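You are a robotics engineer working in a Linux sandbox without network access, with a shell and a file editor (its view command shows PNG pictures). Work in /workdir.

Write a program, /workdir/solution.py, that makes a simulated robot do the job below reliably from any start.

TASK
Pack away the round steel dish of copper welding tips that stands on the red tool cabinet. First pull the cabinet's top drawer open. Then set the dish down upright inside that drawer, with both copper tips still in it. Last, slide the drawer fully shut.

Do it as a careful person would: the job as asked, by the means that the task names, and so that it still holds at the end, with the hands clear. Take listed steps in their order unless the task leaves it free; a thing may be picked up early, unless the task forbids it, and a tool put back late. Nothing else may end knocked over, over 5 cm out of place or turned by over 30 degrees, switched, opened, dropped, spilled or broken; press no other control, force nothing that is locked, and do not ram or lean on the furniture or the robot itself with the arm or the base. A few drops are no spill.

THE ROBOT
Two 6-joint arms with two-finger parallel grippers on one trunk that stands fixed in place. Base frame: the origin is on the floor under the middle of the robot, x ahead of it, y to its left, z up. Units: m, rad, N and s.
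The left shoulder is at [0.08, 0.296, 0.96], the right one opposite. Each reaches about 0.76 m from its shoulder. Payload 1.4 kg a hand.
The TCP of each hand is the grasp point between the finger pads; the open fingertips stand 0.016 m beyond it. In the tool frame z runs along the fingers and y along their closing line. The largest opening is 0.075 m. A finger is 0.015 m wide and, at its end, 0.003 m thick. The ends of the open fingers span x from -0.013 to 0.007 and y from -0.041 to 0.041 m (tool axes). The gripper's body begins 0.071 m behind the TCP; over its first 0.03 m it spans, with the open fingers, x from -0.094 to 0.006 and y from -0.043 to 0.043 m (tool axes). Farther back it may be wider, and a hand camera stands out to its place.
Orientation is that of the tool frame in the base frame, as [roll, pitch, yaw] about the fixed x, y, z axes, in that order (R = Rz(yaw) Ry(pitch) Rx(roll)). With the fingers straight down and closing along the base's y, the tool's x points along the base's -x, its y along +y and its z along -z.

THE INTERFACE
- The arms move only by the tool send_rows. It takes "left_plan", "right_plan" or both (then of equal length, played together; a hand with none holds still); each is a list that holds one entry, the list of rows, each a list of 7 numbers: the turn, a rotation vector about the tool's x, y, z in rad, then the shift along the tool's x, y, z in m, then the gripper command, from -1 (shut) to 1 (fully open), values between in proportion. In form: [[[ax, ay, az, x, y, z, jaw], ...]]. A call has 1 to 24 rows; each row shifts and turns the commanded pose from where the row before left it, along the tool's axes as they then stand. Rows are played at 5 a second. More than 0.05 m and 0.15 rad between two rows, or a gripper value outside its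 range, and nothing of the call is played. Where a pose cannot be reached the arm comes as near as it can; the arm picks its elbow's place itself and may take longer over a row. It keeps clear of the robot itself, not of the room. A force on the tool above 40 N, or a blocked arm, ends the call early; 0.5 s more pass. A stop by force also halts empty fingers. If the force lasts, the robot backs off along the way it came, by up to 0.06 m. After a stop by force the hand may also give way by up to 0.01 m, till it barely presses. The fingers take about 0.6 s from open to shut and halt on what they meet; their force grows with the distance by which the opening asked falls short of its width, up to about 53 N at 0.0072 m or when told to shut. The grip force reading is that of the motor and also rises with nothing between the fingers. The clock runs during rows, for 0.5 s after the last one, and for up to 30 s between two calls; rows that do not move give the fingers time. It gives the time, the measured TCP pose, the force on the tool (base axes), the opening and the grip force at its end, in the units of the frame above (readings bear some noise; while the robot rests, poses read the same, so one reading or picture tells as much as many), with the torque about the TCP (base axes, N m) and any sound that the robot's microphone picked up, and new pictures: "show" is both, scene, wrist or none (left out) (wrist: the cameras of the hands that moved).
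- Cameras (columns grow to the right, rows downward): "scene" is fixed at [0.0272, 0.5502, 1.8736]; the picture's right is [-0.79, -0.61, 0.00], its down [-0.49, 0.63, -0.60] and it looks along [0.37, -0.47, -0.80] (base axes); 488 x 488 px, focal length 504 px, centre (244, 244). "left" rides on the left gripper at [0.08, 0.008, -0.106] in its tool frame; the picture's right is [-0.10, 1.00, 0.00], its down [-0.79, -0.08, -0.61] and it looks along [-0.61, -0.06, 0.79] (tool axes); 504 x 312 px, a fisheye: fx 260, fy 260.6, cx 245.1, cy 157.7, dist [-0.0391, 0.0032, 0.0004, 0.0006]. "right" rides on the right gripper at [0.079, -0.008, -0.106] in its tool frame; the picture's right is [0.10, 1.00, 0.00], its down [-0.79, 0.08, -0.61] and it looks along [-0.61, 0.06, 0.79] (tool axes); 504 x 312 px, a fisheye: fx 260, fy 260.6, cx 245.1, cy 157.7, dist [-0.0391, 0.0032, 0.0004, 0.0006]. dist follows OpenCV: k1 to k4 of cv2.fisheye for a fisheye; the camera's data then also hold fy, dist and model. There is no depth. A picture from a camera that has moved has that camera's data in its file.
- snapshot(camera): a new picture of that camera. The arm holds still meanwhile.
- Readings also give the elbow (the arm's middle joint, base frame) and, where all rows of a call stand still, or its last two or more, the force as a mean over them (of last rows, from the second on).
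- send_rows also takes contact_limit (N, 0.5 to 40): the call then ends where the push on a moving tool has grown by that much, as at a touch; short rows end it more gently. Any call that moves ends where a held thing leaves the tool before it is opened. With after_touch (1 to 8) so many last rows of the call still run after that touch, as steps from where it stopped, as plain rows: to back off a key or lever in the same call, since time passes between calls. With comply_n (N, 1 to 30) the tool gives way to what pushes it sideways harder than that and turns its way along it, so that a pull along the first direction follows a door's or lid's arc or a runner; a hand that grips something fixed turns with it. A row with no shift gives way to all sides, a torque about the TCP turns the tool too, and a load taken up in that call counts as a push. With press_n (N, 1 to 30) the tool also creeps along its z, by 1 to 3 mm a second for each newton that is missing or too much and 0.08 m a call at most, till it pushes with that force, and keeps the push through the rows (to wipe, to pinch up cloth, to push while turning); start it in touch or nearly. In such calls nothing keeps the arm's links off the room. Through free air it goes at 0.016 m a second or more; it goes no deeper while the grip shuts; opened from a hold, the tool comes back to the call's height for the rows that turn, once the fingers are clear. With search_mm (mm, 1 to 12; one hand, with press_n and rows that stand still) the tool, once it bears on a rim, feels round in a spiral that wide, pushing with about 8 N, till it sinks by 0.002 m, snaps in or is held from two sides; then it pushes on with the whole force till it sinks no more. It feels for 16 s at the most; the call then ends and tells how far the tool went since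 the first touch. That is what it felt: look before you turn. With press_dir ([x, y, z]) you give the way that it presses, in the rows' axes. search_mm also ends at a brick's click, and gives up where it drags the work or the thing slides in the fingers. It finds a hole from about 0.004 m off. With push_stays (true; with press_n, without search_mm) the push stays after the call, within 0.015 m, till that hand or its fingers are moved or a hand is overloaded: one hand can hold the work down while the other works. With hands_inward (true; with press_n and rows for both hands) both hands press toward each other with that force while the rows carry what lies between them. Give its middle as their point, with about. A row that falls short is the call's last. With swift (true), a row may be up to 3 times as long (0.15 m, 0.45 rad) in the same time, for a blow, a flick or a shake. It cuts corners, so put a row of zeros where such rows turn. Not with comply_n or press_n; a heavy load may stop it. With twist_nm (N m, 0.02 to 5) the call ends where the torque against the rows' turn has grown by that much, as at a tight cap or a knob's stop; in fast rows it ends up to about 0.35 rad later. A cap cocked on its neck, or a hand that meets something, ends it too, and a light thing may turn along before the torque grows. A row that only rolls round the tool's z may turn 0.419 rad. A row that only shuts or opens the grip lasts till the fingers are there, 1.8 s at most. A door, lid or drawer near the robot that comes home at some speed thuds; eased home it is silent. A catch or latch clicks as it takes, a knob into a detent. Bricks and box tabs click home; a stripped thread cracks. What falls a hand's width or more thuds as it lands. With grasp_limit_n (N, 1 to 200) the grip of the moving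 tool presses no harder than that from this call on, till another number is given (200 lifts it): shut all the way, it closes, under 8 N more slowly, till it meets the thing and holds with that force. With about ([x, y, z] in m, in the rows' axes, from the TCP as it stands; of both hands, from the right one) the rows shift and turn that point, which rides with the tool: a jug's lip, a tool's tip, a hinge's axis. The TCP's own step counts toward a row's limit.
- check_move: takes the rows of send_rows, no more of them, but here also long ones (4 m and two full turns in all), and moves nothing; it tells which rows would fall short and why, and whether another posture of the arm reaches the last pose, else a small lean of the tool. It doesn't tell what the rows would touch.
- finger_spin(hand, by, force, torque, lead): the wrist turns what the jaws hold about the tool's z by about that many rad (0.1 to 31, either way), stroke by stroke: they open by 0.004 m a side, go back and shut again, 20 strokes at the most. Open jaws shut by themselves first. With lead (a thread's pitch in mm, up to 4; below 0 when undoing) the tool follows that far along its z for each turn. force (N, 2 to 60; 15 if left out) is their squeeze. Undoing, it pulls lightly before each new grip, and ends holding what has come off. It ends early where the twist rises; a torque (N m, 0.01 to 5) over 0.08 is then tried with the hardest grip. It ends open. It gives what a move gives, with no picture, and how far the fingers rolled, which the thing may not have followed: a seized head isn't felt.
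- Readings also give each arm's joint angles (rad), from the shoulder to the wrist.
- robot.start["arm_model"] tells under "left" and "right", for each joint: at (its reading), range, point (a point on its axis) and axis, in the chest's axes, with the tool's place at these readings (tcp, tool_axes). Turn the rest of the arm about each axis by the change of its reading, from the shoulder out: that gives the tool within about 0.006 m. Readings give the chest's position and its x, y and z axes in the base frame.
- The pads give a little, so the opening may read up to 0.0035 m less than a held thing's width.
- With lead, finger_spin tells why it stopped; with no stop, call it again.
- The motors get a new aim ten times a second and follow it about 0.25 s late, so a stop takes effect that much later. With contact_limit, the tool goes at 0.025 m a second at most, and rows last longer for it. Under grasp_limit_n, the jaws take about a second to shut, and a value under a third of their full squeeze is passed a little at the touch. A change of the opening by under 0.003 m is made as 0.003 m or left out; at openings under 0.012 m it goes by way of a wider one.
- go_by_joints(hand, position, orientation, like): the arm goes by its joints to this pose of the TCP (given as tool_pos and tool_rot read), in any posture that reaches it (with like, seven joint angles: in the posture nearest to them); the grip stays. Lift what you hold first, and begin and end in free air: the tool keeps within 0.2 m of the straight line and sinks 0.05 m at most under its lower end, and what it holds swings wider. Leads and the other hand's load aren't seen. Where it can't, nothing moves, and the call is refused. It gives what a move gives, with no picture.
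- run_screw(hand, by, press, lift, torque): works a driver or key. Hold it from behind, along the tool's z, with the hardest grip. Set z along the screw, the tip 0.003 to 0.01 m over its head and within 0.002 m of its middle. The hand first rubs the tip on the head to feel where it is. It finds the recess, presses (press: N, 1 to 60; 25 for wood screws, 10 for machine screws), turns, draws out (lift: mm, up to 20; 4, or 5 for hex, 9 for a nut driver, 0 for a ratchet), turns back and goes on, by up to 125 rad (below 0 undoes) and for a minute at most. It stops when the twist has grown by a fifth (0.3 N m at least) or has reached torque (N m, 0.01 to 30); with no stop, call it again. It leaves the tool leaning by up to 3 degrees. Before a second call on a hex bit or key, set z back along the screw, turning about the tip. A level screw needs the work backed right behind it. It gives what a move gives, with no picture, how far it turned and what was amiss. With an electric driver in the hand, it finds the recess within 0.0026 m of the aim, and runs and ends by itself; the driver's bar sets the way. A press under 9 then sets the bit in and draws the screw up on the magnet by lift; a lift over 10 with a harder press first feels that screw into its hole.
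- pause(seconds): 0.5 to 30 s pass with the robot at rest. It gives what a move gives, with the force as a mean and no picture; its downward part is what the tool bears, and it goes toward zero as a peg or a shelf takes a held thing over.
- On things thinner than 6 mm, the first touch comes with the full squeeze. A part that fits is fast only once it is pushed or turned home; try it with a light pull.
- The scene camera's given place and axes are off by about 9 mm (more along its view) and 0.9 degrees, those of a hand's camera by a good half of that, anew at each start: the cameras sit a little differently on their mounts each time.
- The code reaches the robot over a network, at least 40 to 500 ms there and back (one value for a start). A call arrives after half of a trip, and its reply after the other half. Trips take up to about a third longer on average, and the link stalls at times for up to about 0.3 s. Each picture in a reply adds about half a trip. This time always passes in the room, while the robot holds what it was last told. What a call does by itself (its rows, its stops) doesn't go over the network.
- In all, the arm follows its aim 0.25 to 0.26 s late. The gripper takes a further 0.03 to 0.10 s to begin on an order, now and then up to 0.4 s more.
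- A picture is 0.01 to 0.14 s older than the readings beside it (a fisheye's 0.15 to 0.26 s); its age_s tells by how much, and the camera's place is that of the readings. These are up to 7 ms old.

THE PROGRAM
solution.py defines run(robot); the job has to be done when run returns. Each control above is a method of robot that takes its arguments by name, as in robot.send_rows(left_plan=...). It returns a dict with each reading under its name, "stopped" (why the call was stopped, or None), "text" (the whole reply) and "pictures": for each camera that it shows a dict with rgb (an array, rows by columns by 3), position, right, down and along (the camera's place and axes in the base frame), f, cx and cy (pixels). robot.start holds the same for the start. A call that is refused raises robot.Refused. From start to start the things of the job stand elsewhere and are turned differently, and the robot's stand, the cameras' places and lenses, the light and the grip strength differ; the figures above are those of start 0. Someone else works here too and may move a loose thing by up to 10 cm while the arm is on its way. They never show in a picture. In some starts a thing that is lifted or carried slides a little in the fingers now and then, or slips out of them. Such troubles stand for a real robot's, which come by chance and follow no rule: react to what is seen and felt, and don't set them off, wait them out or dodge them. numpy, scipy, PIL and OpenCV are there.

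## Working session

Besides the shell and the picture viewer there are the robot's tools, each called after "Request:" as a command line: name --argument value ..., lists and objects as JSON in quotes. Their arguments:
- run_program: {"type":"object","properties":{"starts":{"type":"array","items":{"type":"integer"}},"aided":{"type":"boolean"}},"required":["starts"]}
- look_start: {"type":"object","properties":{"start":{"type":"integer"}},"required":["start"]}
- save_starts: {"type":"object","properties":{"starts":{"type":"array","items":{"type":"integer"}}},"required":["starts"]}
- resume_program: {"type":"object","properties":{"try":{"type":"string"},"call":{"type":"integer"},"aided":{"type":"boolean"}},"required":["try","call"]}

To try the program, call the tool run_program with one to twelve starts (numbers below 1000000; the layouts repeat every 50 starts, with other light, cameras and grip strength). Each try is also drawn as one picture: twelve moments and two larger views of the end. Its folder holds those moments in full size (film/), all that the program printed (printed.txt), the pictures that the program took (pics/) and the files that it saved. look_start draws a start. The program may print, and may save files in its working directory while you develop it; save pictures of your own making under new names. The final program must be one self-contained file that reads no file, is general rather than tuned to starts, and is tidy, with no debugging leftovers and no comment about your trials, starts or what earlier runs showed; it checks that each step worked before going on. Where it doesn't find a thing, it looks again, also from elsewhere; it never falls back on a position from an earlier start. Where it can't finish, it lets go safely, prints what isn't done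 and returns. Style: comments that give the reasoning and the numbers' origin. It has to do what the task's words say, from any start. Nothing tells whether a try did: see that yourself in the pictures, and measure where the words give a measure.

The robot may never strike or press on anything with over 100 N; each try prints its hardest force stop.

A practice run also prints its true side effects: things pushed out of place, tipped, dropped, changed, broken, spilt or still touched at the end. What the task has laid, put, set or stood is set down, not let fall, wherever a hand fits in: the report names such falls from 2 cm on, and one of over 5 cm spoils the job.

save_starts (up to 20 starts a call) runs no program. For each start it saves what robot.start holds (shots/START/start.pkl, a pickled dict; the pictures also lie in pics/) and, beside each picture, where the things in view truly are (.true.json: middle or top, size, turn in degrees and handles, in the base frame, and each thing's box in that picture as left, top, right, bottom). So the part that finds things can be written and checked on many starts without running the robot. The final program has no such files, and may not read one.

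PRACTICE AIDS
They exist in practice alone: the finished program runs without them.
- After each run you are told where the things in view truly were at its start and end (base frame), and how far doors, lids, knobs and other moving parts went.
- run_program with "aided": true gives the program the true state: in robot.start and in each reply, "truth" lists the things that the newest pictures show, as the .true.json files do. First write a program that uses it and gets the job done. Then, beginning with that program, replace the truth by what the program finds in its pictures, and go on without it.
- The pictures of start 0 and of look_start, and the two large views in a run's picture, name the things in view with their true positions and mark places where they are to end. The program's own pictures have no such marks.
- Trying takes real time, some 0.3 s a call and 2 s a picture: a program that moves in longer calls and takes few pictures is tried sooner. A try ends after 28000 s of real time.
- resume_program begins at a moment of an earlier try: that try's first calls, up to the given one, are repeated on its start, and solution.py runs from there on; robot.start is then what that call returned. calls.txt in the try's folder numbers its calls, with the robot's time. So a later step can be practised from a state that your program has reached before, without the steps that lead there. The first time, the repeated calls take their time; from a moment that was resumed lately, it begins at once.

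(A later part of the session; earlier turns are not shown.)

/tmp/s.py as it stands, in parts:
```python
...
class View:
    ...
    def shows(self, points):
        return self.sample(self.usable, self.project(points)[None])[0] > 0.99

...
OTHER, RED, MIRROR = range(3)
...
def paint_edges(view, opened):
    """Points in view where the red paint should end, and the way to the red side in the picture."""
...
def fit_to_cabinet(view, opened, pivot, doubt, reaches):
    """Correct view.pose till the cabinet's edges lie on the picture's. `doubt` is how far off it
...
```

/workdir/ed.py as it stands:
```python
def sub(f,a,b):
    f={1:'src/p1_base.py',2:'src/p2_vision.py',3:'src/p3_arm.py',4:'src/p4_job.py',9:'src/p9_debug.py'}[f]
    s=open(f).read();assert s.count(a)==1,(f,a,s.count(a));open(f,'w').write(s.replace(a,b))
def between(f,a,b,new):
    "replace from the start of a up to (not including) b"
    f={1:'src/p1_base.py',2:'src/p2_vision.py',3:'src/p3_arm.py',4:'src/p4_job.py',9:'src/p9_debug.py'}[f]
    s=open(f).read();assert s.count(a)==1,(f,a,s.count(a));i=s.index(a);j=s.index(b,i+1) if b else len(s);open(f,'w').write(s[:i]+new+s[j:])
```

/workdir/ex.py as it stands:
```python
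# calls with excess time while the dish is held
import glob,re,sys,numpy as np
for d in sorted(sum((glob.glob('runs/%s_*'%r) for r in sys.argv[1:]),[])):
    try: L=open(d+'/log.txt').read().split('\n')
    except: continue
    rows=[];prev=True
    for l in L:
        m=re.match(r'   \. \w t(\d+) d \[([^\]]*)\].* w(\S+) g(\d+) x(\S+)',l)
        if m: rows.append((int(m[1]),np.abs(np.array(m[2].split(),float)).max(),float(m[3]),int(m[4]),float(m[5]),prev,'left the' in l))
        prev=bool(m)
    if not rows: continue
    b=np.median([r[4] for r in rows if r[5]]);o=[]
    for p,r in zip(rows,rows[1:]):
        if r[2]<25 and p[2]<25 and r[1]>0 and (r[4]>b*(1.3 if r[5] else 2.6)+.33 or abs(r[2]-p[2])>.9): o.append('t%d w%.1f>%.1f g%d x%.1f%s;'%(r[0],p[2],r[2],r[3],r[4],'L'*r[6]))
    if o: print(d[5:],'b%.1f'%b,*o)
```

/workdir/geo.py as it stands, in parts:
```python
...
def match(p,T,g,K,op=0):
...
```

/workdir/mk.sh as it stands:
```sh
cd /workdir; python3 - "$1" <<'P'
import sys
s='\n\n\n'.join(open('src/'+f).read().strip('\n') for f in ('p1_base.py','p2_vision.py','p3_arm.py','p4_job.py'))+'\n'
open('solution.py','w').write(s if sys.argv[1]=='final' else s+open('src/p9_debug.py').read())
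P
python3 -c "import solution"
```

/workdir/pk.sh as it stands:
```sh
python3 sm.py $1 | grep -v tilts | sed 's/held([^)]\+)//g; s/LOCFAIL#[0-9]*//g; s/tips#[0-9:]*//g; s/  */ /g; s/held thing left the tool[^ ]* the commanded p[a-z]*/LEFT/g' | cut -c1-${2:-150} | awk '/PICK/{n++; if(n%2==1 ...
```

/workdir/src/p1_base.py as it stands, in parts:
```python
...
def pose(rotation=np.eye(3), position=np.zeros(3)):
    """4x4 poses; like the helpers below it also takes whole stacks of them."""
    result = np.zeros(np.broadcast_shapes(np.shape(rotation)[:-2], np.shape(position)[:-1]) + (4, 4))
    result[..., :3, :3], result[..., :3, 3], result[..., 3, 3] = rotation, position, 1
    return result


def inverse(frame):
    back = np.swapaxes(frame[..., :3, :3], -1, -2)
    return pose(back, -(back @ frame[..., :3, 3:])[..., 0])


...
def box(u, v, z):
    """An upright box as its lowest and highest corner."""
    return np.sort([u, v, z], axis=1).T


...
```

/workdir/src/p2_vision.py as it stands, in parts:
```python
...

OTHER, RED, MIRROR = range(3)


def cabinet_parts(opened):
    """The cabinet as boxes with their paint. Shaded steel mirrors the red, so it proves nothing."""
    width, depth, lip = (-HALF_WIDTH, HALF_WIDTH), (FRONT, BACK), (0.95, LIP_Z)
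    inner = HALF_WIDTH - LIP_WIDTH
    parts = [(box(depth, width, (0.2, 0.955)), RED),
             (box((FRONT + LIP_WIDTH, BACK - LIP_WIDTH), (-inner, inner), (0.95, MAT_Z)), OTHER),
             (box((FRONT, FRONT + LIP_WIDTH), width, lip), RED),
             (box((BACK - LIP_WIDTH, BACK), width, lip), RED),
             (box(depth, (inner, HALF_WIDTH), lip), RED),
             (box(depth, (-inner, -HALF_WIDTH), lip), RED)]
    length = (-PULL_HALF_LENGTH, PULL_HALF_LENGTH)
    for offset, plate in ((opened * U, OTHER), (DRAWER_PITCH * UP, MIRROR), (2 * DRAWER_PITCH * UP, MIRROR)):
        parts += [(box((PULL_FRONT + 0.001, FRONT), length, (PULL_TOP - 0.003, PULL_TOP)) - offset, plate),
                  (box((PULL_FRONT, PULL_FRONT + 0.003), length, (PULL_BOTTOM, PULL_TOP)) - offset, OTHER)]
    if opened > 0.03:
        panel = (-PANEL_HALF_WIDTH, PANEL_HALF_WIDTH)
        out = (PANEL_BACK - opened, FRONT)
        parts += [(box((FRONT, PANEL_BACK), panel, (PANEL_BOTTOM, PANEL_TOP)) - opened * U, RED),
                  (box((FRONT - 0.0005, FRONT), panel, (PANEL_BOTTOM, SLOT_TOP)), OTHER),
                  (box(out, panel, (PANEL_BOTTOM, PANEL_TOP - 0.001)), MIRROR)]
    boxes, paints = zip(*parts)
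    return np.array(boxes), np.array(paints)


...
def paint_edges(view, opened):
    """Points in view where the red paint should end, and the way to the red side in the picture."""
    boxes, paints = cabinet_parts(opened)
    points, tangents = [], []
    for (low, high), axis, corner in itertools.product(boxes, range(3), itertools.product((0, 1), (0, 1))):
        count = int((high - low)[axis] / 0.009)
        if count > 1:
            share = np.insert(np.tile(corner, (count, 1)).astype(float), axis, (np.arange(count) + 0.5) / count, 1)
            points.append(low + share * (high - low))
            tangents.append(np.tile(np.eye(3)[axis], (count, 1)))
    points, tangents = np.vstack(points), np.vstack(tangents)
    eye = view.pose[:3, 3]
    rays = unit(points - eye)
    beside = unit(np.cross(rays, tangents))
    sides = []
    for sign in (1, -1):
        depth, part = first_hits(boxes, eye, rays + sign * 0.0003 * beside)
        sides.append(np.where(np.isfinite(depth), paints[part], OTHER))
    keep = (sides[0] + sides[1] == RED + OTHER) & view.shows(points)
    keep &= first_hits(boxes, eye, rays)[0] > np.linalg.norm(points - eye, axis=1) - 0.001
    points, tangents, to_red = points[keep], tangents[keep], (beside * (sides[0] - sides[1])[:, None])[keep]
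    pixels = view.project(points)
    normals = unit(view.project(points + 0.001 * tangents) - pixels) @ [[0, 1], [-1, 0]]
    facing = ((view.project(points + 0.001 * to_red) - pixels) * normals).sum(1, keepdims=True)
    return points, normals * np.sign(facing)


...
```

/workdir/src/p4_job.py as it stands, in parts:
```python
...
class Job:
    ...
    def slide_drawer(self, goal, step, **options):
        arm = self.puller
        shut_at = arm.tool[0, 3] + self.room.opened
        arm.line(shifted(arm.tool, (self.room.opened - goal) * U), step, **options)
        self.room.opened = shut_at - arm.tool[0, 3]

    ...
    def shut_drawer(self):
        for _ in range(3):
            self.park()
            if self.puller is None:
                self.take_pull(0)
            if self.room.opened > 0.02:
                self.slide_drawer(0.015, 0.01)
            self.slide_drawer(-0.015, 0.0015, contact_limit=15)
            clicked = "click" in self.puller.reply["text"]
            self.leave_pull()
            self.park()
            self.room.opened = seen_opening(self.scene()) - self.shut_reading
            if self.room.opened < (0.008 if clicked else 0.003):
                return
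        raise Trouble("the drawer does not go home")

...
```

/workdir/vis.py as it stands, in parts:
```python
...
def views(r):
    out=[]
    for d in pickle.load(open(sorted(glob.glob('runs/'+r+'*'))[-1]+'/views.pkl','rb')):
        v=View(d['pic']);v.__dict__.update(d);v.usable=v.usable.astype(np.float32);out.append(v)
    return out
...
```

View /workdir/pics/z.png

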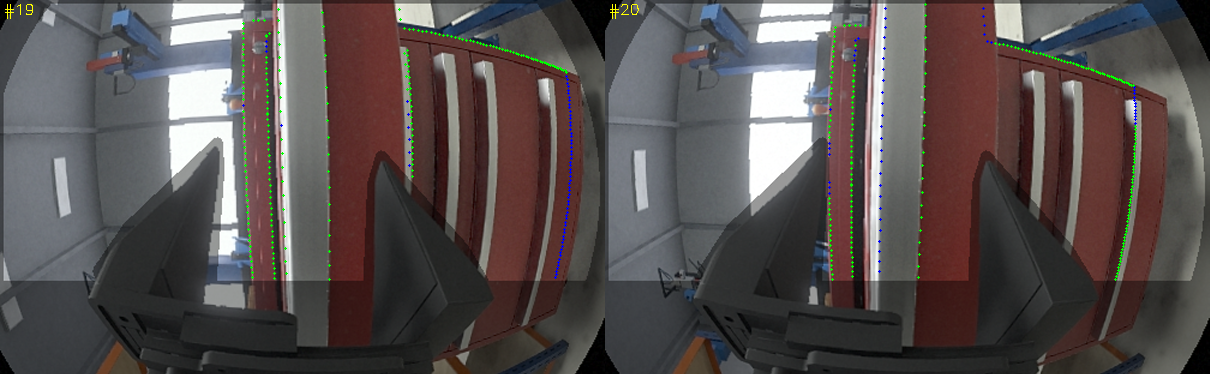

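```bash
cd /workdir && cat > jmp.py <<'E'
import glob,re,sys,numpy as np
J=[];n=0
for d in sorted(glob.glob('runs/0*')):
    if int(d[5:8])<int(sys.argv[1]): continue
    try: L=open(d+'/log.txt').read().split('\n')
    except: continue
    last={}
    for l in L:
        m=re.match(r'locate #(\d+) (\w+) True (\d+) rot \[([^\]]*)\] pos \[([^\]]*)\]',l)
        if m:
            p=np.array(m[5].split(),float);first=m[2] not in last;j=np.linalg.norm(p-last.get(m[2],0));last[m[2]]=p;n+=1
            J.append((j,d[5:],int(m[1]),first,int(m[3]),p))
print(n,np.percentile([j[0] for j in J],[50,90,99]))
for j in sorted(J,key=lambda j:-j[0])[:14]: print('%.0f'%j[0],*j[1:])
E
python3 jmp.py 58
```

```text
1243 [ 4.12310563 13.72581801 29.55941712]
65 069_start520 4 True 140 [-27. -54. -23.]
53 065_start20 7 True 112 [ 29. -37. -24.]
51 091_start601 20 False 235 [-47.  17.  12.]
47 065_start3 7 True 140 [-21.  41.   9.]
42 069_start516 4 True 142 [-16. -37. -12.]
38 084_start509 12 False 146 [  2.  67. -17.]
36 089_start546 4 True 145 [-29.   0.  22.]
35 069_start517 4 True 210 [-17. -29. -11.]
34 091_start607 4 True 164 [-31. -13.   0.]
32 087_start529 7 True 152 [21. 23.  6.]
31 064_start402 4 True 185 [ -8. -28. -11.]
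31 091_start605 4 True 164 [-29.  -2. -11.]
31 090_start529 7 True 130 [21. 22.  4.]
28 091_start608 4 True 138 [10. 26.  3.]
```

```bash
cd /workdir && python3 - <<'E'
from ed import *
sub(2,"parts = [(box(depth, width, (0.2, 0.955)), RED),","parts = [(box(depth, width, (BODY_CUT, 0.955)), RED),")
sub(2,"    keep = (sides[0] + sides[1] == RED + OTHER) & view.shows(points)\n","    keep = (sides[0] + sides[1] == RED + OTHER) & view.shows(points) & (points[:, 2] > BODY_CUT)\n")
sub(2,"OTHER, RED, MIRROR = range(3)\n","OTHER, RED, MIRROR = range(3)\nBODY_CUT = 0.2      # the model leaves off the cabinet under this height, so there is no true edge there\n")
E
cat > t20.py <<'E'
from vis import *
import copy
for r,n in [('069_start520',4),('065_start20',7),('091_start601',20),('091_start601',19),('065_start3',7),('069_start516',4),('084_start509',12),('089_start546',4),('069_start517',4),('091_start607',4),('087_start529',7),('064_start402',4),('091_start605',4),('091_start608',4)]:
    v=views(r)[n];old=v.pose@inverse(v.mount);t0=v.pose0@inverse(v.mount);v.pose=v.pose0
    a=fit_to_cabinet(v,v.op,t0[:3,3],np.r_[[0.04]*3,[0.012]*3],[40,25,12,6,3]);new=v.pose@inverse(v.mount)
    print(r,n,'at',t0[:3,3]*1e3,'old',(old-t0)[:3,3]*1e3,v.agree,'new',(new-t0)[:3,3]*1e3,a,len(paint_edges(v,v.op)[0]))
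E
python3 t20.py; for r in 069_start520 065_start20 084_start509; do grep locate runs/$r/log.txt | cut -c1-66 | head -9 | awk '{printf "%s | ",$0}' | sed 's/locate //g; s/rot \[[^]]*\]//g; s/  */ /g'; echo; done
```

```text
069_start520 4 at [-68.3 -95.  930.2] old [-26.6 -54.  -23. ] 140 new [-26.6 -54.  -23. ] 140 168
065_start20 7 at [-71.  -92.3 927.3] old [ 28.9 -36.6 -24. ] 112 new [ 28.9 -36.6 -24. ] 112 127
091_start601 20 at [-303.4 -133.4  915.2] old [-46.9  11.5  16. ] 235 new [ 3.5 -2.5 -1.2] 183 216
091_start601 19 at [-308.2 -124.5  918.6] old [-1.   2.3  1.3] 241 new [-1.2  1.5  1.3] 239 266
#4 right True 140 pos [-27 -54 -23] mo | #5 right True 98 pos [-25 -60 -24] mou | #7 left True 170 pos [-21 -7 -7] mou | #8 left True 144 pos [-22 -12 -8] mou | #9 left True 147 pos [-23 -15 -10] mou | #10 left True 164 pos [-22 -17 -11] mo | #11 left True 123 pos [-19 -16 -8] mo | #12 left True 97 pos [-19 -16 -12] mou | #13 left True 37 pos [-19 -16 -11] mou | 
#7 right True 112 pos [ 29 -37 -24] mount | #8 right True 103 pos [ 29 -40 -26] mount | #10 left True 159 pos [-12 -7 -4] mo | #11 left True 142 pos [ -6 -8 -11] mo | #12 left True 144 pos [ -6 -10 -13] mo | #13 left True 147 pos [-5 -6 -9] mount | #14 left True 151 pos [ -5 -10 -16] mo | #15 left True 108 pos [ -7 -12 -12] mo | #16 left True 138 pos [ -8 -11 -14] mo | 
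#5 left True 102 pos [ 3 0 -5] mount | #6 left True 119 pos [ 3 -2 -8] mount | #7 left True 101 pos [ 3 1 -5] mount | #8 left True 121 pos [ 1 1 -14] mou | #9 left True 133 pos [ 0 18 -13] mou | #10 left True 124 pos [ 0 20 -19] mo | #11 left True 103 pos [ -3 29 -17] mo | #12 left True 146 pos [ 2 67 -17] mo | Traceback (most recent call last):
  File "/workdir/t20.py", line 4, in <module>
    v=views(r)[n];old=v.pose@inverse(v.mount);t0=v.pose0@inverse(v.mount);v.pose=v.pose0
      ~~~~~~~~^^^
IndexError: list index out of range
```

```bash
cd /workdir && cat > t21.py <<'E'
from vis import *
from multiprocessing import Pool
def one(r):
    out=[]
    try: Vs=views(r)
    except Exception as e: return out
    import re
    logged={int(m[1]):np.array(m[2].split(),float) for m in re.finditer(r'locate #(\d+) \w+ True \d+ rot \[[^\]]*\] pos \[([^\]]*)\]',open('runs/'+r+'/log.txt').read())}
    for v in Vs:
        if not hasattr(v,'pose0') or v.op is None or v.n not in logged: continue
        t0=v.pose0@inverse(v.mount);v.pose=v.pose0
        a=fit_to_cabinet(v,v.op,t0[:3,3],np.r_[[0.04]*3,[0.012]*3],[40,25,12,6,3]);new=v.pose@inverse(v.mount)
        out.append((r,v.n,v.err[3:]*1e3,logged[v.n],(new-v.read)[:3,3]*1e3,v.agree,a))
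    return out
rs=[d[5:] for k in ('084','087','089','091') for d in sorted(glob.glob('runs/%s_*'%k))]
with Pool(4) as p: R=sum(p.map(one,rs),[])
print(len(R))
for r in R:
    if np.linalg.norm(r[3]-r[4])>4 or r[6]<30: print(*r)
E
OMP_NUM_THREADS=1 python3 t21.py
```

```text
579
089_start543 4 [0. 0. 0.] [ -2. -17.  -4.] [-3.3 -9.4 -3.7] 184 157
089_start547 4 [0. 0. 0.] [-5.  7. -6.] [-5.6 11.8 -6. ] 201 176
089_start547 5 [-5.1  7.5 -5.7] [-6. 15. -6.] [-5.8  9.1 -6.3] 153 129
091_start601 4 [0. 0. 0.] [ 1. -9. -7.] [ 0.2 -1.7 -6.8] 118 117
091_start601 5 [ 0.8 -9.5 -6.6] [ 0. -4. -7.] [-0.6 -8.3 -7.1] 107 96
091_start601 20 [-0.3  5.6 -4. ] [-47.  17.  12.] [ 3.3  3.  -5.2] 235 183
091_start602 4 [0. 0. 0.] [  1. -14. -11.] [ -1.   -9.9 -11.2] 163 145
```

```bash
cd /workdir && grep -n "BODY_CUT" src/p2_vision.py | cut -c1-80; grep -n "slide_drawer(0.015" src/p4_job.py; python3 - <<'E'
from ed import *
sub(4,"self.slide_drawer(0.015, 0.01)\n","self.slide_drawer(0.015, 0.01, contact_limit=25)\n")
E
sh mk.sh
```

```text
117:BODY_CUT = 0.2      # the model leaves off the cabinet under this height, so
124:    parts = [(box(depth, width, (BODY_CUT, 0.955)), RED),
171:    keep = (sides[0] + sides[1] == RED + OTHER) & view.shows(points) & (poin
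264:                self.slide_drawer(0.015, 0.01)
```

Request:
run_program --starts '[612,613,614,615,616,617,618,619,620,621,622,623]'

```text
start 612: the program ran to its end; ended at 112 s after 63 calls; force stops 0; side effects: none; picture: runs/092_start612/film.png
truly, at the start (base frame, m): top tool cabinet drawer middle [0.743, 0.135, 0.872], slid to 0.0 (shut 0.0, open 0.375); steel parts dish middle [0.653, 0.153, 0.981], turned -45.0 degrees; sanding block middle [0.587, 0.262, 0.975], turned 45.0 degrees; parts bin middle [0.297, 0.579, 0.86], turned -49.0 degrees; new contact tip middle [0.639, 0.167, 0.977], turned -45.0 degrees; new contact tip middle [0.668, 0.139, 0.977], turned -45.0 degrees
truly, at the end (base frame, m): top tool cabinet drawer middle [0.743, 0.135, 0.872], slid to 0.0 (shut 0.0, open 0.375); steel parts dish middle [0.72, 0.173, 0.873], turned -72.0 degrees; sanding block middle [0.587, 0.262, 0.975], turned 45.0 degrees; new contact tip middle [0.714, 0.192, 0.87], turned -72.0 degrees; new contact tip middle [0.726, 0.154, 0.87], turned -71.0 degrees
truly, parts that move: top tool cabinet drawer slides from 0 (shut) to 375 (open) mm: 0 at the start, 0 to 268.2 on the way, 0 at the end; second tool cabinet drawer slides from 0 (shut) to 375 (open) mm: 0 at the start, 0 to 0 on the way, 0 at the end; third tool cabinet drawer slides from 0 (shut) to 375 (open) mm: 0 at the start, 0 to 0 on the way, 0 at the end; fourth tool cabinet drawer slides from 0 (shut) to 375 (open) mm: 0 at the start, 0 to 0 on the way, 0 at the end
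Done: the dish stands in the shut top drawer with both tips in it.

start 613: the program ran to its end; ended at 195 s after 111 calls; force stops 0; side effects: none; picture: runs/092_start613/film.png
truly, at the start (base frame, m): top tool cabinet drawer middle [0.743, 0.135, 0.872], slid to 0.0 (shut 0.0, open 0.375); steel parts dish middle [0.796, 0.117, 0.981], turned -45.0 degrees; sanding block middle [0.587, 0.262, 0.975], turned 45.0 degrees; parts bin middle [0.297, 0.579, 0.86], turned -49.0 degrees
truly, at the end (base frame, m): top tool cabinet drawer middle [0.743, 0.135, 0.872], slid to 0.0 (shut 0.0, open 0.375); steel parts dish middle [0.733, 0.165, 0.873], turned -62.0 degrees; sanding block middle [0.587, 0.262, 0.975], turned 45.0 degrees; new contact tip middle [0.725, 0.183, 0.87], turned -63.0 degrees
truly, parts that move: top tool cabinet drawer slides from 0 (shut) to 375 (open) mm: 0 at the start, 0 to 271.1 on the way, 0 at the end; second tool cabinet drawer slides from 0 (shut) to 375 (open) mm: 0 at the start, 0 to 0 on the way, 0 at the end; third tool cabinet drawer slides from 0 (shut) to 375 (open) mm: 0 at the start, 0 to 0 on the way, 0 at the end; fourth tool cabinet drawer slides from 0 (shut) to 375 (open) mm: 0 at the start, 0 to 0 on the way, 0 at the end
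Done: the dish stands in the shut top drawer with both tips in it.

start 614: the program ran to its end; ended at 179 s after 105 calls; force stops 0; side effects: none; picture: runs/092_start614/film.png
truly, at the start (base frame, m): top tool cabinet drawer middle [0.814, 0.206, 0.872], slid to 0.0 (shut 0.0, open 0.375); steel parts dish middle [0.768, 0.18, 0.981], turned -45.0 degrees; sanding block middle [0.658, 0.332, 0.975], turned 45.0 degrees; parts bin middle [0.368, 0.65, 0.86], turned -49.0 degrees
truly, at the end (base frame, m): top tool cabinet drawer middle [0.814, 0.206, 0.872], slid to 0.0 (shut 0.0, open 0.375); steel parts dish middle [0.827, 0.214, 0.873], turned -70.0 degrees; sanding block middle [0.658, 0.332, 0.975], turned 45.0 degrees
truly, parts that move: top tool cabinet drawer slides from 0 (shut) to 375 (open) mm: 0 at the start, 0 to 270.3 on the way, 0 at the end; second tool cabinet drawer slides from 0 (shut) to 375 (open) mm: 0 at the start, 0 to 0 on the way, 0 at the end; third tool cabinet drawer slides from 0 (shut) to 375 (open) mm: 0 at the start, 0 to 0 on the way, 0 at the end; fourth tool cabinet drawer slides from 0 (shut) to 375 (open) mm: 0 at the start, 0 to 0 on the way, 0 at the end
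Done: the dish stands in the shut top drawer with both tips in it.

start 615: the program ran to its end; ended at 116 s after 67 calls; force stops 0; side effects: none; picture: runs/092_start615/film.png
truly, at the start (base frame, m): top tool cabinet drawer middle [0.673, 0.206, 0.872], slid to 0.0 (shut 0.0, open 0.375); steel parts dish middle [0.704, 0.166, 0.981], turned -45.0 degrees; sanding block middle [0.516, 0.332, 0.975], turned 45.0 degrees; new contact tip middle [0.689, 0.18, 0.977], turned -45.0 degrees; new contact tip middle [0.718, 0.152, 0.977], turned -45.0 degrees; second tool cabinet drawer middle [0.673, 0.206, 0.779], slid to 0.0 (shut 0.0, open 0.375); third tool cabinet drawer middle [0.673, 0.206, 0.685], slid to 0.0 (shut 0.0, open 0.375); vice handle middle [0.698, -0.603, 0.928], turned to 0.0 degrees (shut 0.0, open 8640.0); ink pad middle [0.937, 0.301, 0.966], turned -45.0 degrees
truly, at the end (base frame, m): top tool cabinet drawer middle [0.673, 0.206, 0.872], slid to 0.0 (shut 0.0, open 0.375); steel parts dish middle [0.622, 0.268, 0.873], turned -63.0 degrees; sanding block middle [0.516, 0.332, 0.975], turned 45.0 degrees; new contact tip middle [0.613, 0.286, 0.87], turned -63.0 degrees; new contact tip middle [0.632, 0.252, 0.87], turned -62.0 degrees; second tool cabinet drawer middle [0.673, 0.206, 0.779], slid to 0.0 (shut 0.0, open 0.375)
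truly, parts that move: top tool cabinet drawer slides from 0 (shut) to 375 (open) mm: 0 at the start, 0 to 258.9 on the way, 0 at the end; second tool cabinet drawer slides from 0 (shut) to 375 (open) mm: 0 at the start, 0 to 0 on the way, 0 at the end; third tool cabinet drawer slides from 0 (shut) to 375 (open) mm: 0 at the start, 0 to 0 on the way, 0 at the end; vice handle turns from 0 (shut) to 8640 (open) degrees: 0 at the start, 0 to 0 on the way, 0 at the end; fourth tool cabinet drawer slides from 0 (shut) to 375 (open) mm: 0 at the start, 0 to 0 on the way, 0 at the end
Done: the dish stands in the shut top drawer with both tips in it.

start 616: the program ran to its end; ended at 116 s after 70 calls; force stops 0; side effects: none; picture: runs/092_start616/film.png
truly, at the start (base frame, m): top tool cabinet drawer middle [0.673, 0.277, 0.872], slid to 0.0 (shut 0.0, open 0.375); steel parts dish middle [0.609, 0.268, 0.981], turned -45.0 degrees; sanding block middle [0.516, 0.403, 0.975], turned 45.0 degrees; new contact tip middle [0.595, 0.282, 0.977], turned -45.0 degrees; new contact tip middle [0.623, 0.254, 0.977], turned -45.0 degrees; vice handle middle [0.698, -0.532, 0.928], turned to 0.0 degrees (shut 0.0, open 8640.0); second tool cabinet drawer middle [0.673, 0.277, 0.779], slid to 0.0 (shut 0.0, open 0.375); third tool cabinet drawer middle [0.673, 0.277, 0.685], slid to 0.0 (shut 0.0, open 0.375); vice jaw middle [0.821, -0.409, 0.912], slid to 0.0 (shut 0.0, open 0.096)
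truly, at the end (base frame, m): top tool cabinet drawer middle [0.673, 0.277, 0.872], slid to 0.0 (shut 0.0, open 0.375); steel parts dish middle [0.672, 0.283, 0.873], turned -69.0 degrees; sanding block middle [0.516, 0.403, 0.975], turned 45.0 degrees; new contact tip middle [0.679, 0.264, 0.87], turned -69.0 degrees; new contact tip middle [0.665, 0.302, 0.87], turned -69.0 degrees; second tool cabinet drawer middle [0.673, 0.277, 0.779], slid to 0.0 (shut 0.0, open 0.375)
truly, parts that move: top tool cabinet drawer slides from 0 (shut) to 375 (open) mm: 0 at the start, 0 to 252.7 on the way, 0 at the end; vice handle turns from 0 (shut) to 8640 (open) degrees: 0 at the start, 0 to 0 on the way, 0 at the end; second tool cabinet drawer slides from 0 (shut) to 375 (open) mm: 0 at the start, 0 to 0 on the way, 0 at the end; third tool cabinet drawer slides from 0 (shut) to 375 (open) mm: 0 at the start, 0 to 0 on the way, 0 at the end; vice jaw slides from 0 (shut) to 96 (open) mm: 0 at the start, 0 to 0 on the way, 0 at the end; fourth tool cabinet drawer slides from 0 (shut) to 375 (open) mm: 0 at the start, 0 to 0 on the way, 0 at the end
Done: the dish stands in the shut top drawer with both tips in it.

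start 617: the program ran to its end; ended at 177 s after 102 calls; force stops 0; side effects: none; picture: runs/092_start617/film.png
truly, at the start (base frame, m): top tool cabinet drawer middle [0.814, 0.206, 0.872], slid to 0.0 (shut 0.0, open 0.375); steel parts dish middle [0.781, 0.167, 0.981], turned -45.0 degrees; sanding block middle [0.658, 0.332, 0.975], turned 45.0 degrees; parts bin middle [0.368, 0.65, 0.86], turned -49.0 degrees
truly, at the end (base frame, m): top tool cabinet drawer middle [0.814, 0.206, 0.872], slid to -0.0 (shut 0.0, open 0.375); steel parts dish middle [0.77, 0.275, 0.873], turned -67.0 degrees; sanding block middle [0.658, 0.332, 0.975], turned 45.0 degrees; new contact tip middle [0.762, 0.293, 0.87], turned -68.0 degrees; new contact tip middle [0.777, 0.259, 0.87], turned -65.0 degrees
truly, parts that move: top tool cabinet drawer slides from 0 (shut) to 375 (open) mm: 0 at the start, 0 to 273.7 on the way, -0 at the end; second tool cabinet drawer slides from 0 (shut) to 375 (open) mm: 0 at the start, 0 to 0 on the way, 0 at the end; third tool cabinet drawer slides from 0 (shut) to 375 (open) mm: 0 at the start, 0 to 0 on the way, 0 at the end; fourth tool cabinet drawer slides from 0 (shut) to 375 (open) mm: 0 at the start, 0 to 0 on the way, 0 at the end
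Done: the dish stands in the shut top drawer with both tips in it.

start 618: the program ran to its end; ended at 119 s after 69 calls; force stops 0; side effects: none; picture: runs/092_start618/film.png
truly, at the start (base frame, m): top tool cabinet drawer middle [0.673, 0.206, 0.872], slid to 0.0 (shut 0.0, open 0.375); steel parts dish middle [0.619, 0.187, 0.981], turned -45.0 degrees; sanding block middle [0.516, 0.332, 0.975], turned 45.0 degrees; new contact tip middle [0.605, 0.201, 0.977], turned -45.0 degrees; new contact tip middle [0.634, 0.173, 0.977], turned -45.0 degrees; second tool cabinet drawer middle [0.673, 0.206, 0.779], slid to 0.0 (shut 0.0, open 0.375); ink pad middle [0.853, 0.321, 0.966], turned -45.0 degrees; third tool cabinet drawer middle [0.673, 0.206, 0.685], slid to 0.0 (shut 0.0, open 0.375); vice handle middle [0.698, -0.603, 0.928], turned to 0.0 degrees (shut 0.0, open 8640.0)
truly, at the end (base frame, m): top tool cabinet drawer middle [0.673, 0.206, 0.872], slid to 0.0 (shut 0.0, open 0.375); steel parts dish middle [0.712, 0.179, 0.873], turned -63.0 degrees; sanding block middle [0.516, 0.332, 0.975], turned 45.0 degrees; new contact tip middle [0.702, 0.197, 0.87], turned -63.0 degrees; new contact tip middle [0.72, 0.161, 0.87], turned -63.0 degrees
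truly, parts that move: top tool cabinet drawer slides from 0 (shut) to 375 (open) mm: 0 at the start, 0 to 266.3 on the way, 0 at the end; second tool cabinet drawer slides from 0 (shut) to 375 (open) mm: 0 at the start, 0 to 0 on the way, 0 at the end; third tool cabinet drawer slides from 0 (shut) to 375 (open) mm: 0 at the start, 0 to 0 on the way, 0 at the end; vice handle turns from 0 (shut) to 8640 (open) degrees: 0 at the start, 0 to 0 on the way, 0 at the end; fourth tool cabinet drawer slides from 0 (shut) to 375 (open) mm: 0 at the start, 0 to 0 on the way, 0 at the end
Done: the dish stands in the shut top drawer with both tips in it.

start 619: the program ran to its end; ended at 205 s after 138 calls; force stops 0; side effects: none; picture: runs/092_start619/film.png
truly, at the start (base frame, m): top tool cabinet drawer middle [0.708, 0.171, 0.872], slid to 0.0 (shut 0.0, open 0.375); steel parts dish middle [0.731, 0.075, 0.981], turned -45.0 degrees; sanding block middle [0.552, 0.297, 0.975], turned 45.0 degrees; new contact tip middle [0.717, 0.089, 0.977], turned -45.0 degrees; new contact tip middle [0.745, 0.061, 0.977], turned -45.0 degrees; second tool cabinet drawer middle [0.708, 0.171, 0.779], slid to 0.0 (shut 0.0, open 0.375); third tool cabinet drawer middle [0.708, 0.171, 0.685], slid to 0.0 (shut 0.0, open 0.375); parts bin middle [0.262, 0.614, 0.86], turned -49.0 degrees
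truly, at the end (base frame, m): top tool cabinet drawer middle [0.708, 0.171, 0.872], slid to 0.0 (shut 0.0, open 0.375); steel parts dish middle [0.711, 0.177, 0.873], turned -47.0 degrees; sanding block middle [0.552, 0.297, 0.975], turned 45.0 degrees; new contact tip middle [0.707, 0.186, 0.87], turned -47.0 degrees; new contact tip middle [0.728, 0.163, 0.87], turned -46.0 degrees
truly, parts that move: top tool cabinet drawer slides from 0 (shut) to 375 (open) mm: 0 at the start, 0 to 268.8 on the way, 0 at the end; second tool cabinet drawer slides from 0 (shut) to 375 (open) mm: 0 at the start, 0 to 0 on the way, 0 at the end; third tool cabinet drawer slides from 0 (shut) to 375 (open) mm: 0 at the start, 0 to 0 on the way, 0 at the end; fourth tool cabinet drawer slides from 0 (shut) to 375 (open) mm: 0 at the start, 0 to 0 on the way, 0 at the end
Done: the dish stands in the shut top drawer with both tips in it.

start 620: the program ran to its end; ended at 114 s after 63 calls; force stops 0; side effects: none; picture: runs/092_start620/film.png
truly, at the start (base frame, m): top tool cabinet drawer middle [0.637, 0.241, 0.872], slid to 0.0 (shut 0.0, open 0.375); steel parts dish middle [0.656, 0.15, 0.981], turned -45.0 degrees; sanding block middle [0.481, 0.368, 0.975], turned 45.0 degrees; new contact tip middle [0.642, 0.164, 0.977], turned -45.0 degrees; new contact tip middle [0.67, 0.136, 0.977], turned -45.0 degrees; second tool cabinet drawer middle [0.637, 0.241, 0.779], slid to 0.0 (shut 0.0, open 0.375); vice handle middle [0.663, -0.568, 0.928], turned to 0.0 degrees (shut 0.0, open 8640.0); third tool cabinet drawer middle [0.637, 0.241, 0.685], slid to 0.0 (shut 0.0, open 0.375); ink pad middle [0.89, 0.284, 0.966], turned -45.0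 degrees; vice jaw middle [0.786, -0.444, 0.912], slid to 0.0 (shut 0.0, open 0.096)
truly, at the end (base frame, m): top tool cabinet drawer middle [0.637, 0.241, 0.872], slid to 0.0 (shut 0.0, open 0.375); steel parts dish middle [0.658, 0.2, 0.873], turned -64.0 degrees; sanding block middle [0.481, 0.368, 0.975], turned 45.0 degrees; new contact tip middle [0.649, 0.218, 0.87], turned -64.0 degrees; new contact tip middle [0.667, 0.183, 0.87], turned -62.0 degrees; second tool cabinet drawer middle [0.637, 0.241, 0.779], slid to 0.0 (shut 0.0, open 0.375)
truly, parts that move: top tool cabinet drawer slides from 0 (shut) to 375 (open) mm: 0 at the start, 0 to 208.7 on the way, 0 at the end; second tool cabinet drawer slides from 0 (shut) to 375 (open) mm: 0 at the start, 0 to 0 on the way, 0 at the end; vice handle turns from 0 (shut) to 8640 (open) degrees: 0 at the start, 0 to 0 on the way, 0 at the end; third tool cabinet drawer slides from 0 (shut) to 375 (open) mm: 0 at the start, 0 to 0 on the way, 0 at the end; vice jaw slides from 0 (shut) to 96 (open) mm: 0 at the start, 0 to 0 on the way, 0 at the end; fourth tool cabinet drawer slides from 0 (shut) to 375 (open) mm: 0 at the start, 0 to 0 on the way, 0 at the end
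Done: the dish stands in the shut top drawer with both tips in it.

start 621: the program ran to its end; ended at 124 s after 69 calls; force stops 0; side effects: none; picture: runs/092_start621/film.png
truly, at the start (base frame, m): top tool cabinet drawer middle [0.673, 0.277, 0.872], slid to 0.0 (shut 0.0, open 0.375); steel parts dish middle [0.634, 0.243, 0.981], turned -45.0 degrees; sanding block middle [0.516, 0.403, 0.975], turned 45.0 degrees; new contact tip middle [0.62, 0.257, 0.977], turned -45.0 degrees; new contact tip middle [0.648, 0.228, 0.977], turned -45.0 degrees; vice handle middle [0.698, -0.532, 0.928], turned to 0.0 degrees (shut 0.0, open 8640.0); second tool cabinet drawer middle [0.673, 0.277, 0.779], slid to 0.0 (shut 0.0, open 0.375); third tool cabinet drawer middle [0.673, 0.277, 0.685], slid to 0.0 (shut 0.0, open 0.375); vice jaw middle [0.821, -0.409, 0.912], slid to 0.0 (shut 0.0, open 0.096)
truly, at the end (base frame, m): top tool cabinet drawer middle [0.673, 0.277, 0.872], slid to 0.0 (shut 0.0, open 0.375); steel parts dish middle [0.683, 0.283, 0.873], turned -60.0 degrees; sanding block middle [0.516, 0.403, 0.975], turned 45.0 degrees; new contact tip middle [0.673, 0.298, 0.87], turned -65.0 degrees; new contact tip middle [0.692, 0.265, 0.87], turned -62.0 degrees; second tool cabinet drawer middle [0.673, 0.277, 0.779], slid to 0.0 (shut 0.0, open 0.375)
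truly, parts that move: top tool cabinet drawer slides from 0 (shut) to 375 (open) mm: 0 at the start, 0 to 270.2 on the way, 0 at the end; vice handle turns from 0 (shut) to 8640 (open) degrees: 0 at the start, 0 to 0 on the way, 0 at the end; second tool cabinet drawer slides from 0 (shut) to 375 (open) mm: 0 at the start, 0 to 0 on the way, 0 at the end; third tool cabinet drawer slides from 0 (shut) to 375 (open) mm: 0 at the start, 0 to 0 on the way, 0 at the end; vice jaw slides from 0 (shut) to 96 (open) mm: 0 at the start, 0 to 0 on the way, 0 at the end; fourth tool cabinet drawer slides from 0 (shut) to 375 (open) mm: 0 at the start, 0 to 0 on the way, 0 at the end
Done: the dish stands in the shut top drawer with both tips in it.

start 622: the program ran to its end; ended at 112 s after 64 calls; force stops 0; side effects: none; picture: runs/092_start622/film.png
truly, at the start (base frame, m): top tool cabinet drawer middle [0.673, 0.277, 0.872], slid to 0.0 (shut 0.0, open 0.375); steel parts dish middle [0.602, 0.275, 0.981], turned -45.0 degrees; sanding block middle [0.516, 0.403, 0.975], turned 45.0 degrees; new contact tip middle [0.588, 0.289, 0.977], turned -45.0 degrees; new contact tip middle [0.616, 0.261, 0.977], turned -45.0 degrees; vice handle middle [0.698, -0.532, 0.928], turned to 0.0 degrees (shut 0.0, open 8640.0); second tool cabinet drawer middle [0.673, 0.277, 0.779], slid to 0.0 (shut 0.0, open 0.375); third tool cabinet drawer middle [0.673, 0.277, 0.685], slid to 0.0 (shut 0.0, open 0.375); vice jaw middle [0.821, -0.409, 0.912], slid to 0.0 (shut 0.0, open 0.096)
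truly, at the end (base frame, m): top tool cabinet drawer middle [0.673, 0.277, 0.872], slid to 0.0 (shut 0.0, open 0.375); steel parts dish middle [0.673, 0.28, 0.873], turned -67.0 degrees; sanding block middle [0.516, 0.403, 0.975], turned 45.0 degrees; new contact tip middle [0.681, 0.262, 0.87], turned -67.0 degrees; new contact tip middle [0.666, 0.299, 0.87], turned -67.0 degrees; second tool cabinet drawer middle [0.673, 0.277, 0.779], slid to 0.0 (shut 0.0, open 0.375)
truly, parts that move: top tool cabinet drawer slides from 0 (shut) to 375 (open) mm: 0 at the start, 0 to 257.5 on the way, 0 at the end; vice handle turns from 0 (shut) to 8640 (open) degrees: 0 at the start, 0 to 0 on the way, 0 at the end; second tool cabinet drawer slides from 0 (shut) to 375 (open) mm: 0 at the start, 0 to 0 on the way, 0 at the end; third tool cabinet drawer slides from 0 (shut) to 375 (open) mm: 0 at the start, 0 to 0 on the way, 0 at the end; vice jaw slides from 0 (shut) to 96 (open) mm: 0 at the start, 0 to 0 on the way, 0 at the end; fourth tool cabinet drawer slides from 0 (shut) to 375 (open) mm: 0 at the start, 0 to 0 on the way, 0 at the end
Done: the dish stands in the shut top drawer with both tips in it.

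start 623: the program ran to its end; ended at 127 s after 68 calls; force stops 0; side effects: none; picture: runs/092_start623/film.png
truly, at the start (base frame, m): top tool cabinet drawer middle [0.673, 0.206, 0.872], slid to 0.0 (shut 0.0, open 0.375); steel parts dish middle [0.703, 0.103, 0.981], turned -45.0 degrees; sanding block middle [0.516, 0.332, 0.975], turned 45.0 degrees; new contact tip middle [0.689, 0.117, 0.977], turned -45.0 degrees; new contact tip middle [0.717, 0.089, 0.977], turned -45.0 degrees; second tool cabinet drawer middle [0.673, 0.206, 0.779], slid to 0.0 (shut 0.0, open 0.375); third tool cabinet drawer middle [0.673, 0.206, 0.685], slid to 0.0 (shut 0.0, open 0.375); vice handle middle [0.698, -0.603, 0.928], turned to 0.0 degrees (shut 0.0, open 8640.0); ink pad middle [0.936, 0.238, 0.966], turned -45.0 degrees
truly, at the end (base frame, m): top tool cabinet drawer middle [0.673, 0.206, 0.872], slid to 0.0 (shut 0.0, open 0.375); steel parts dish middle [0.681, 0.216, 0.873], turned -64.0 degrees; sanding block middle [0.516, 0.332, 0.975], turned 45.0 degrees; new contact tip middle [0.673, 0.234, 0.87], turned -64.0 degrees; new contact tip middle [0.69, 0.198, 0.87], turned -63.0 degrees; second tool cabinet drawer middle [0.673, 0.206, 0.779], slid to 0.0 (shut 0.0, open 0.375)
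truly, parts that move: top tool cabinet drawer slides from 0 (shut) to 375 (open) mm: 0 at the start, 0 to 263.7 on the way, 0 at the end; second tool cabinet drawer slides from 0 (shut) to 375 (open) mm: 0 at the start, 0 to 0 on the way, 0 at the end; third tool cabinet drawer slides from 0 (shut) to 375 (open) mm: 0 at the start, 0 to 0 on the way, 0 at the end; vice handle turns from 0 (shut) to 8640 (open) degrees: 0 at the start, 0 to 0 on the way, 0 at the end; fourth tool cabinet drawer slides from 0 (shut) to 375 (open) mm: 0 at the start, 0 to 0 on the way, 0 at the end
Done: the dish stands in the shut top drawer with both tips in it.
```

```bash
cd /workdir && python3 ex.py 092; python3 sl.py 92; sh pk.sh 092 | grep 619; grep -h 'slid (0.015' runs/092_*/log.txt | awk '{printf "%s ",$NF}'; echo; grep -c thud runs/092_*/log.txt | awk -F: '{printf "%s ",$2}'; echo; sh mk.sh final; cp solution.py sol_final2.py; wc -l solution.py; awk 'length>120{print FILENAME": "FNR": "length}' solution.py; grep -n -i 'open(\|pickle\|truth\|trial\|debug\|start [0-9]\|runs\b' solution.py; python3 -m pyflakes solution.py 2>&1 | head; python3 - <<'E'
import ast,re
s=open('solution.py').read();t=ast.parse(s)
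names=[n.name for n in ast.walk(t) if isinstance(n,(ast.FunctionDef,ast.ClassDef))]+[x.id for n in t.body if isinstance(n,ast.Assign) for tt in n.targets for x in ast.walk(tt) if isinstance(x,ast.Name)]
print('unused:',[n for n in names if len(re.findall(r'\b%s\b'%n,s))<2])
E
```

```text
092_start619 b0.1 t104 w7.2>2.4 g52 x0.6; t165 w7.9>7.9 g42 x0.7; t167 w7.9>7.9 g42 x0.6; t169 w7.9>7.9 g42 x0.6;
092_start614 t117 w8.1 z37@123 z39@128 z40@134 z42@137
092_start617 t116 w7.3 z39@122 z40@127 z40@133 z41@136
092_start619 t101 w7.4 t104 w2.4 z43@105
092_start619 t146 w8.2 z36@149 z37@155 z40@160 z41@163
13 12
092_start619 138 calls left az120 flare48 slant5.3 roll1 DRAG[-16 104]  left az149 flare18 slant25.9 roll1 sup#12:0.27  left az149 flare21 slant26.2 roll1 so-0.001 Done
0.0227 0.0262 0.0214 0.0257 0.0214 0.0174 0.0248 0.024 0.0247 0.0223 0.0223 0.0226 
0 0 0 0 0 0 0 0 0 0 0 0 
1373 solution.py
12:top pull, u runs into the cabinet, v along its front to the left, z up. Units: m, rad, N.
34:SLOT_TOP = 0.930                            # upper edge of the hole that the drawer runs in
python3.13: No module named pyflakes
unused: ['run']
```

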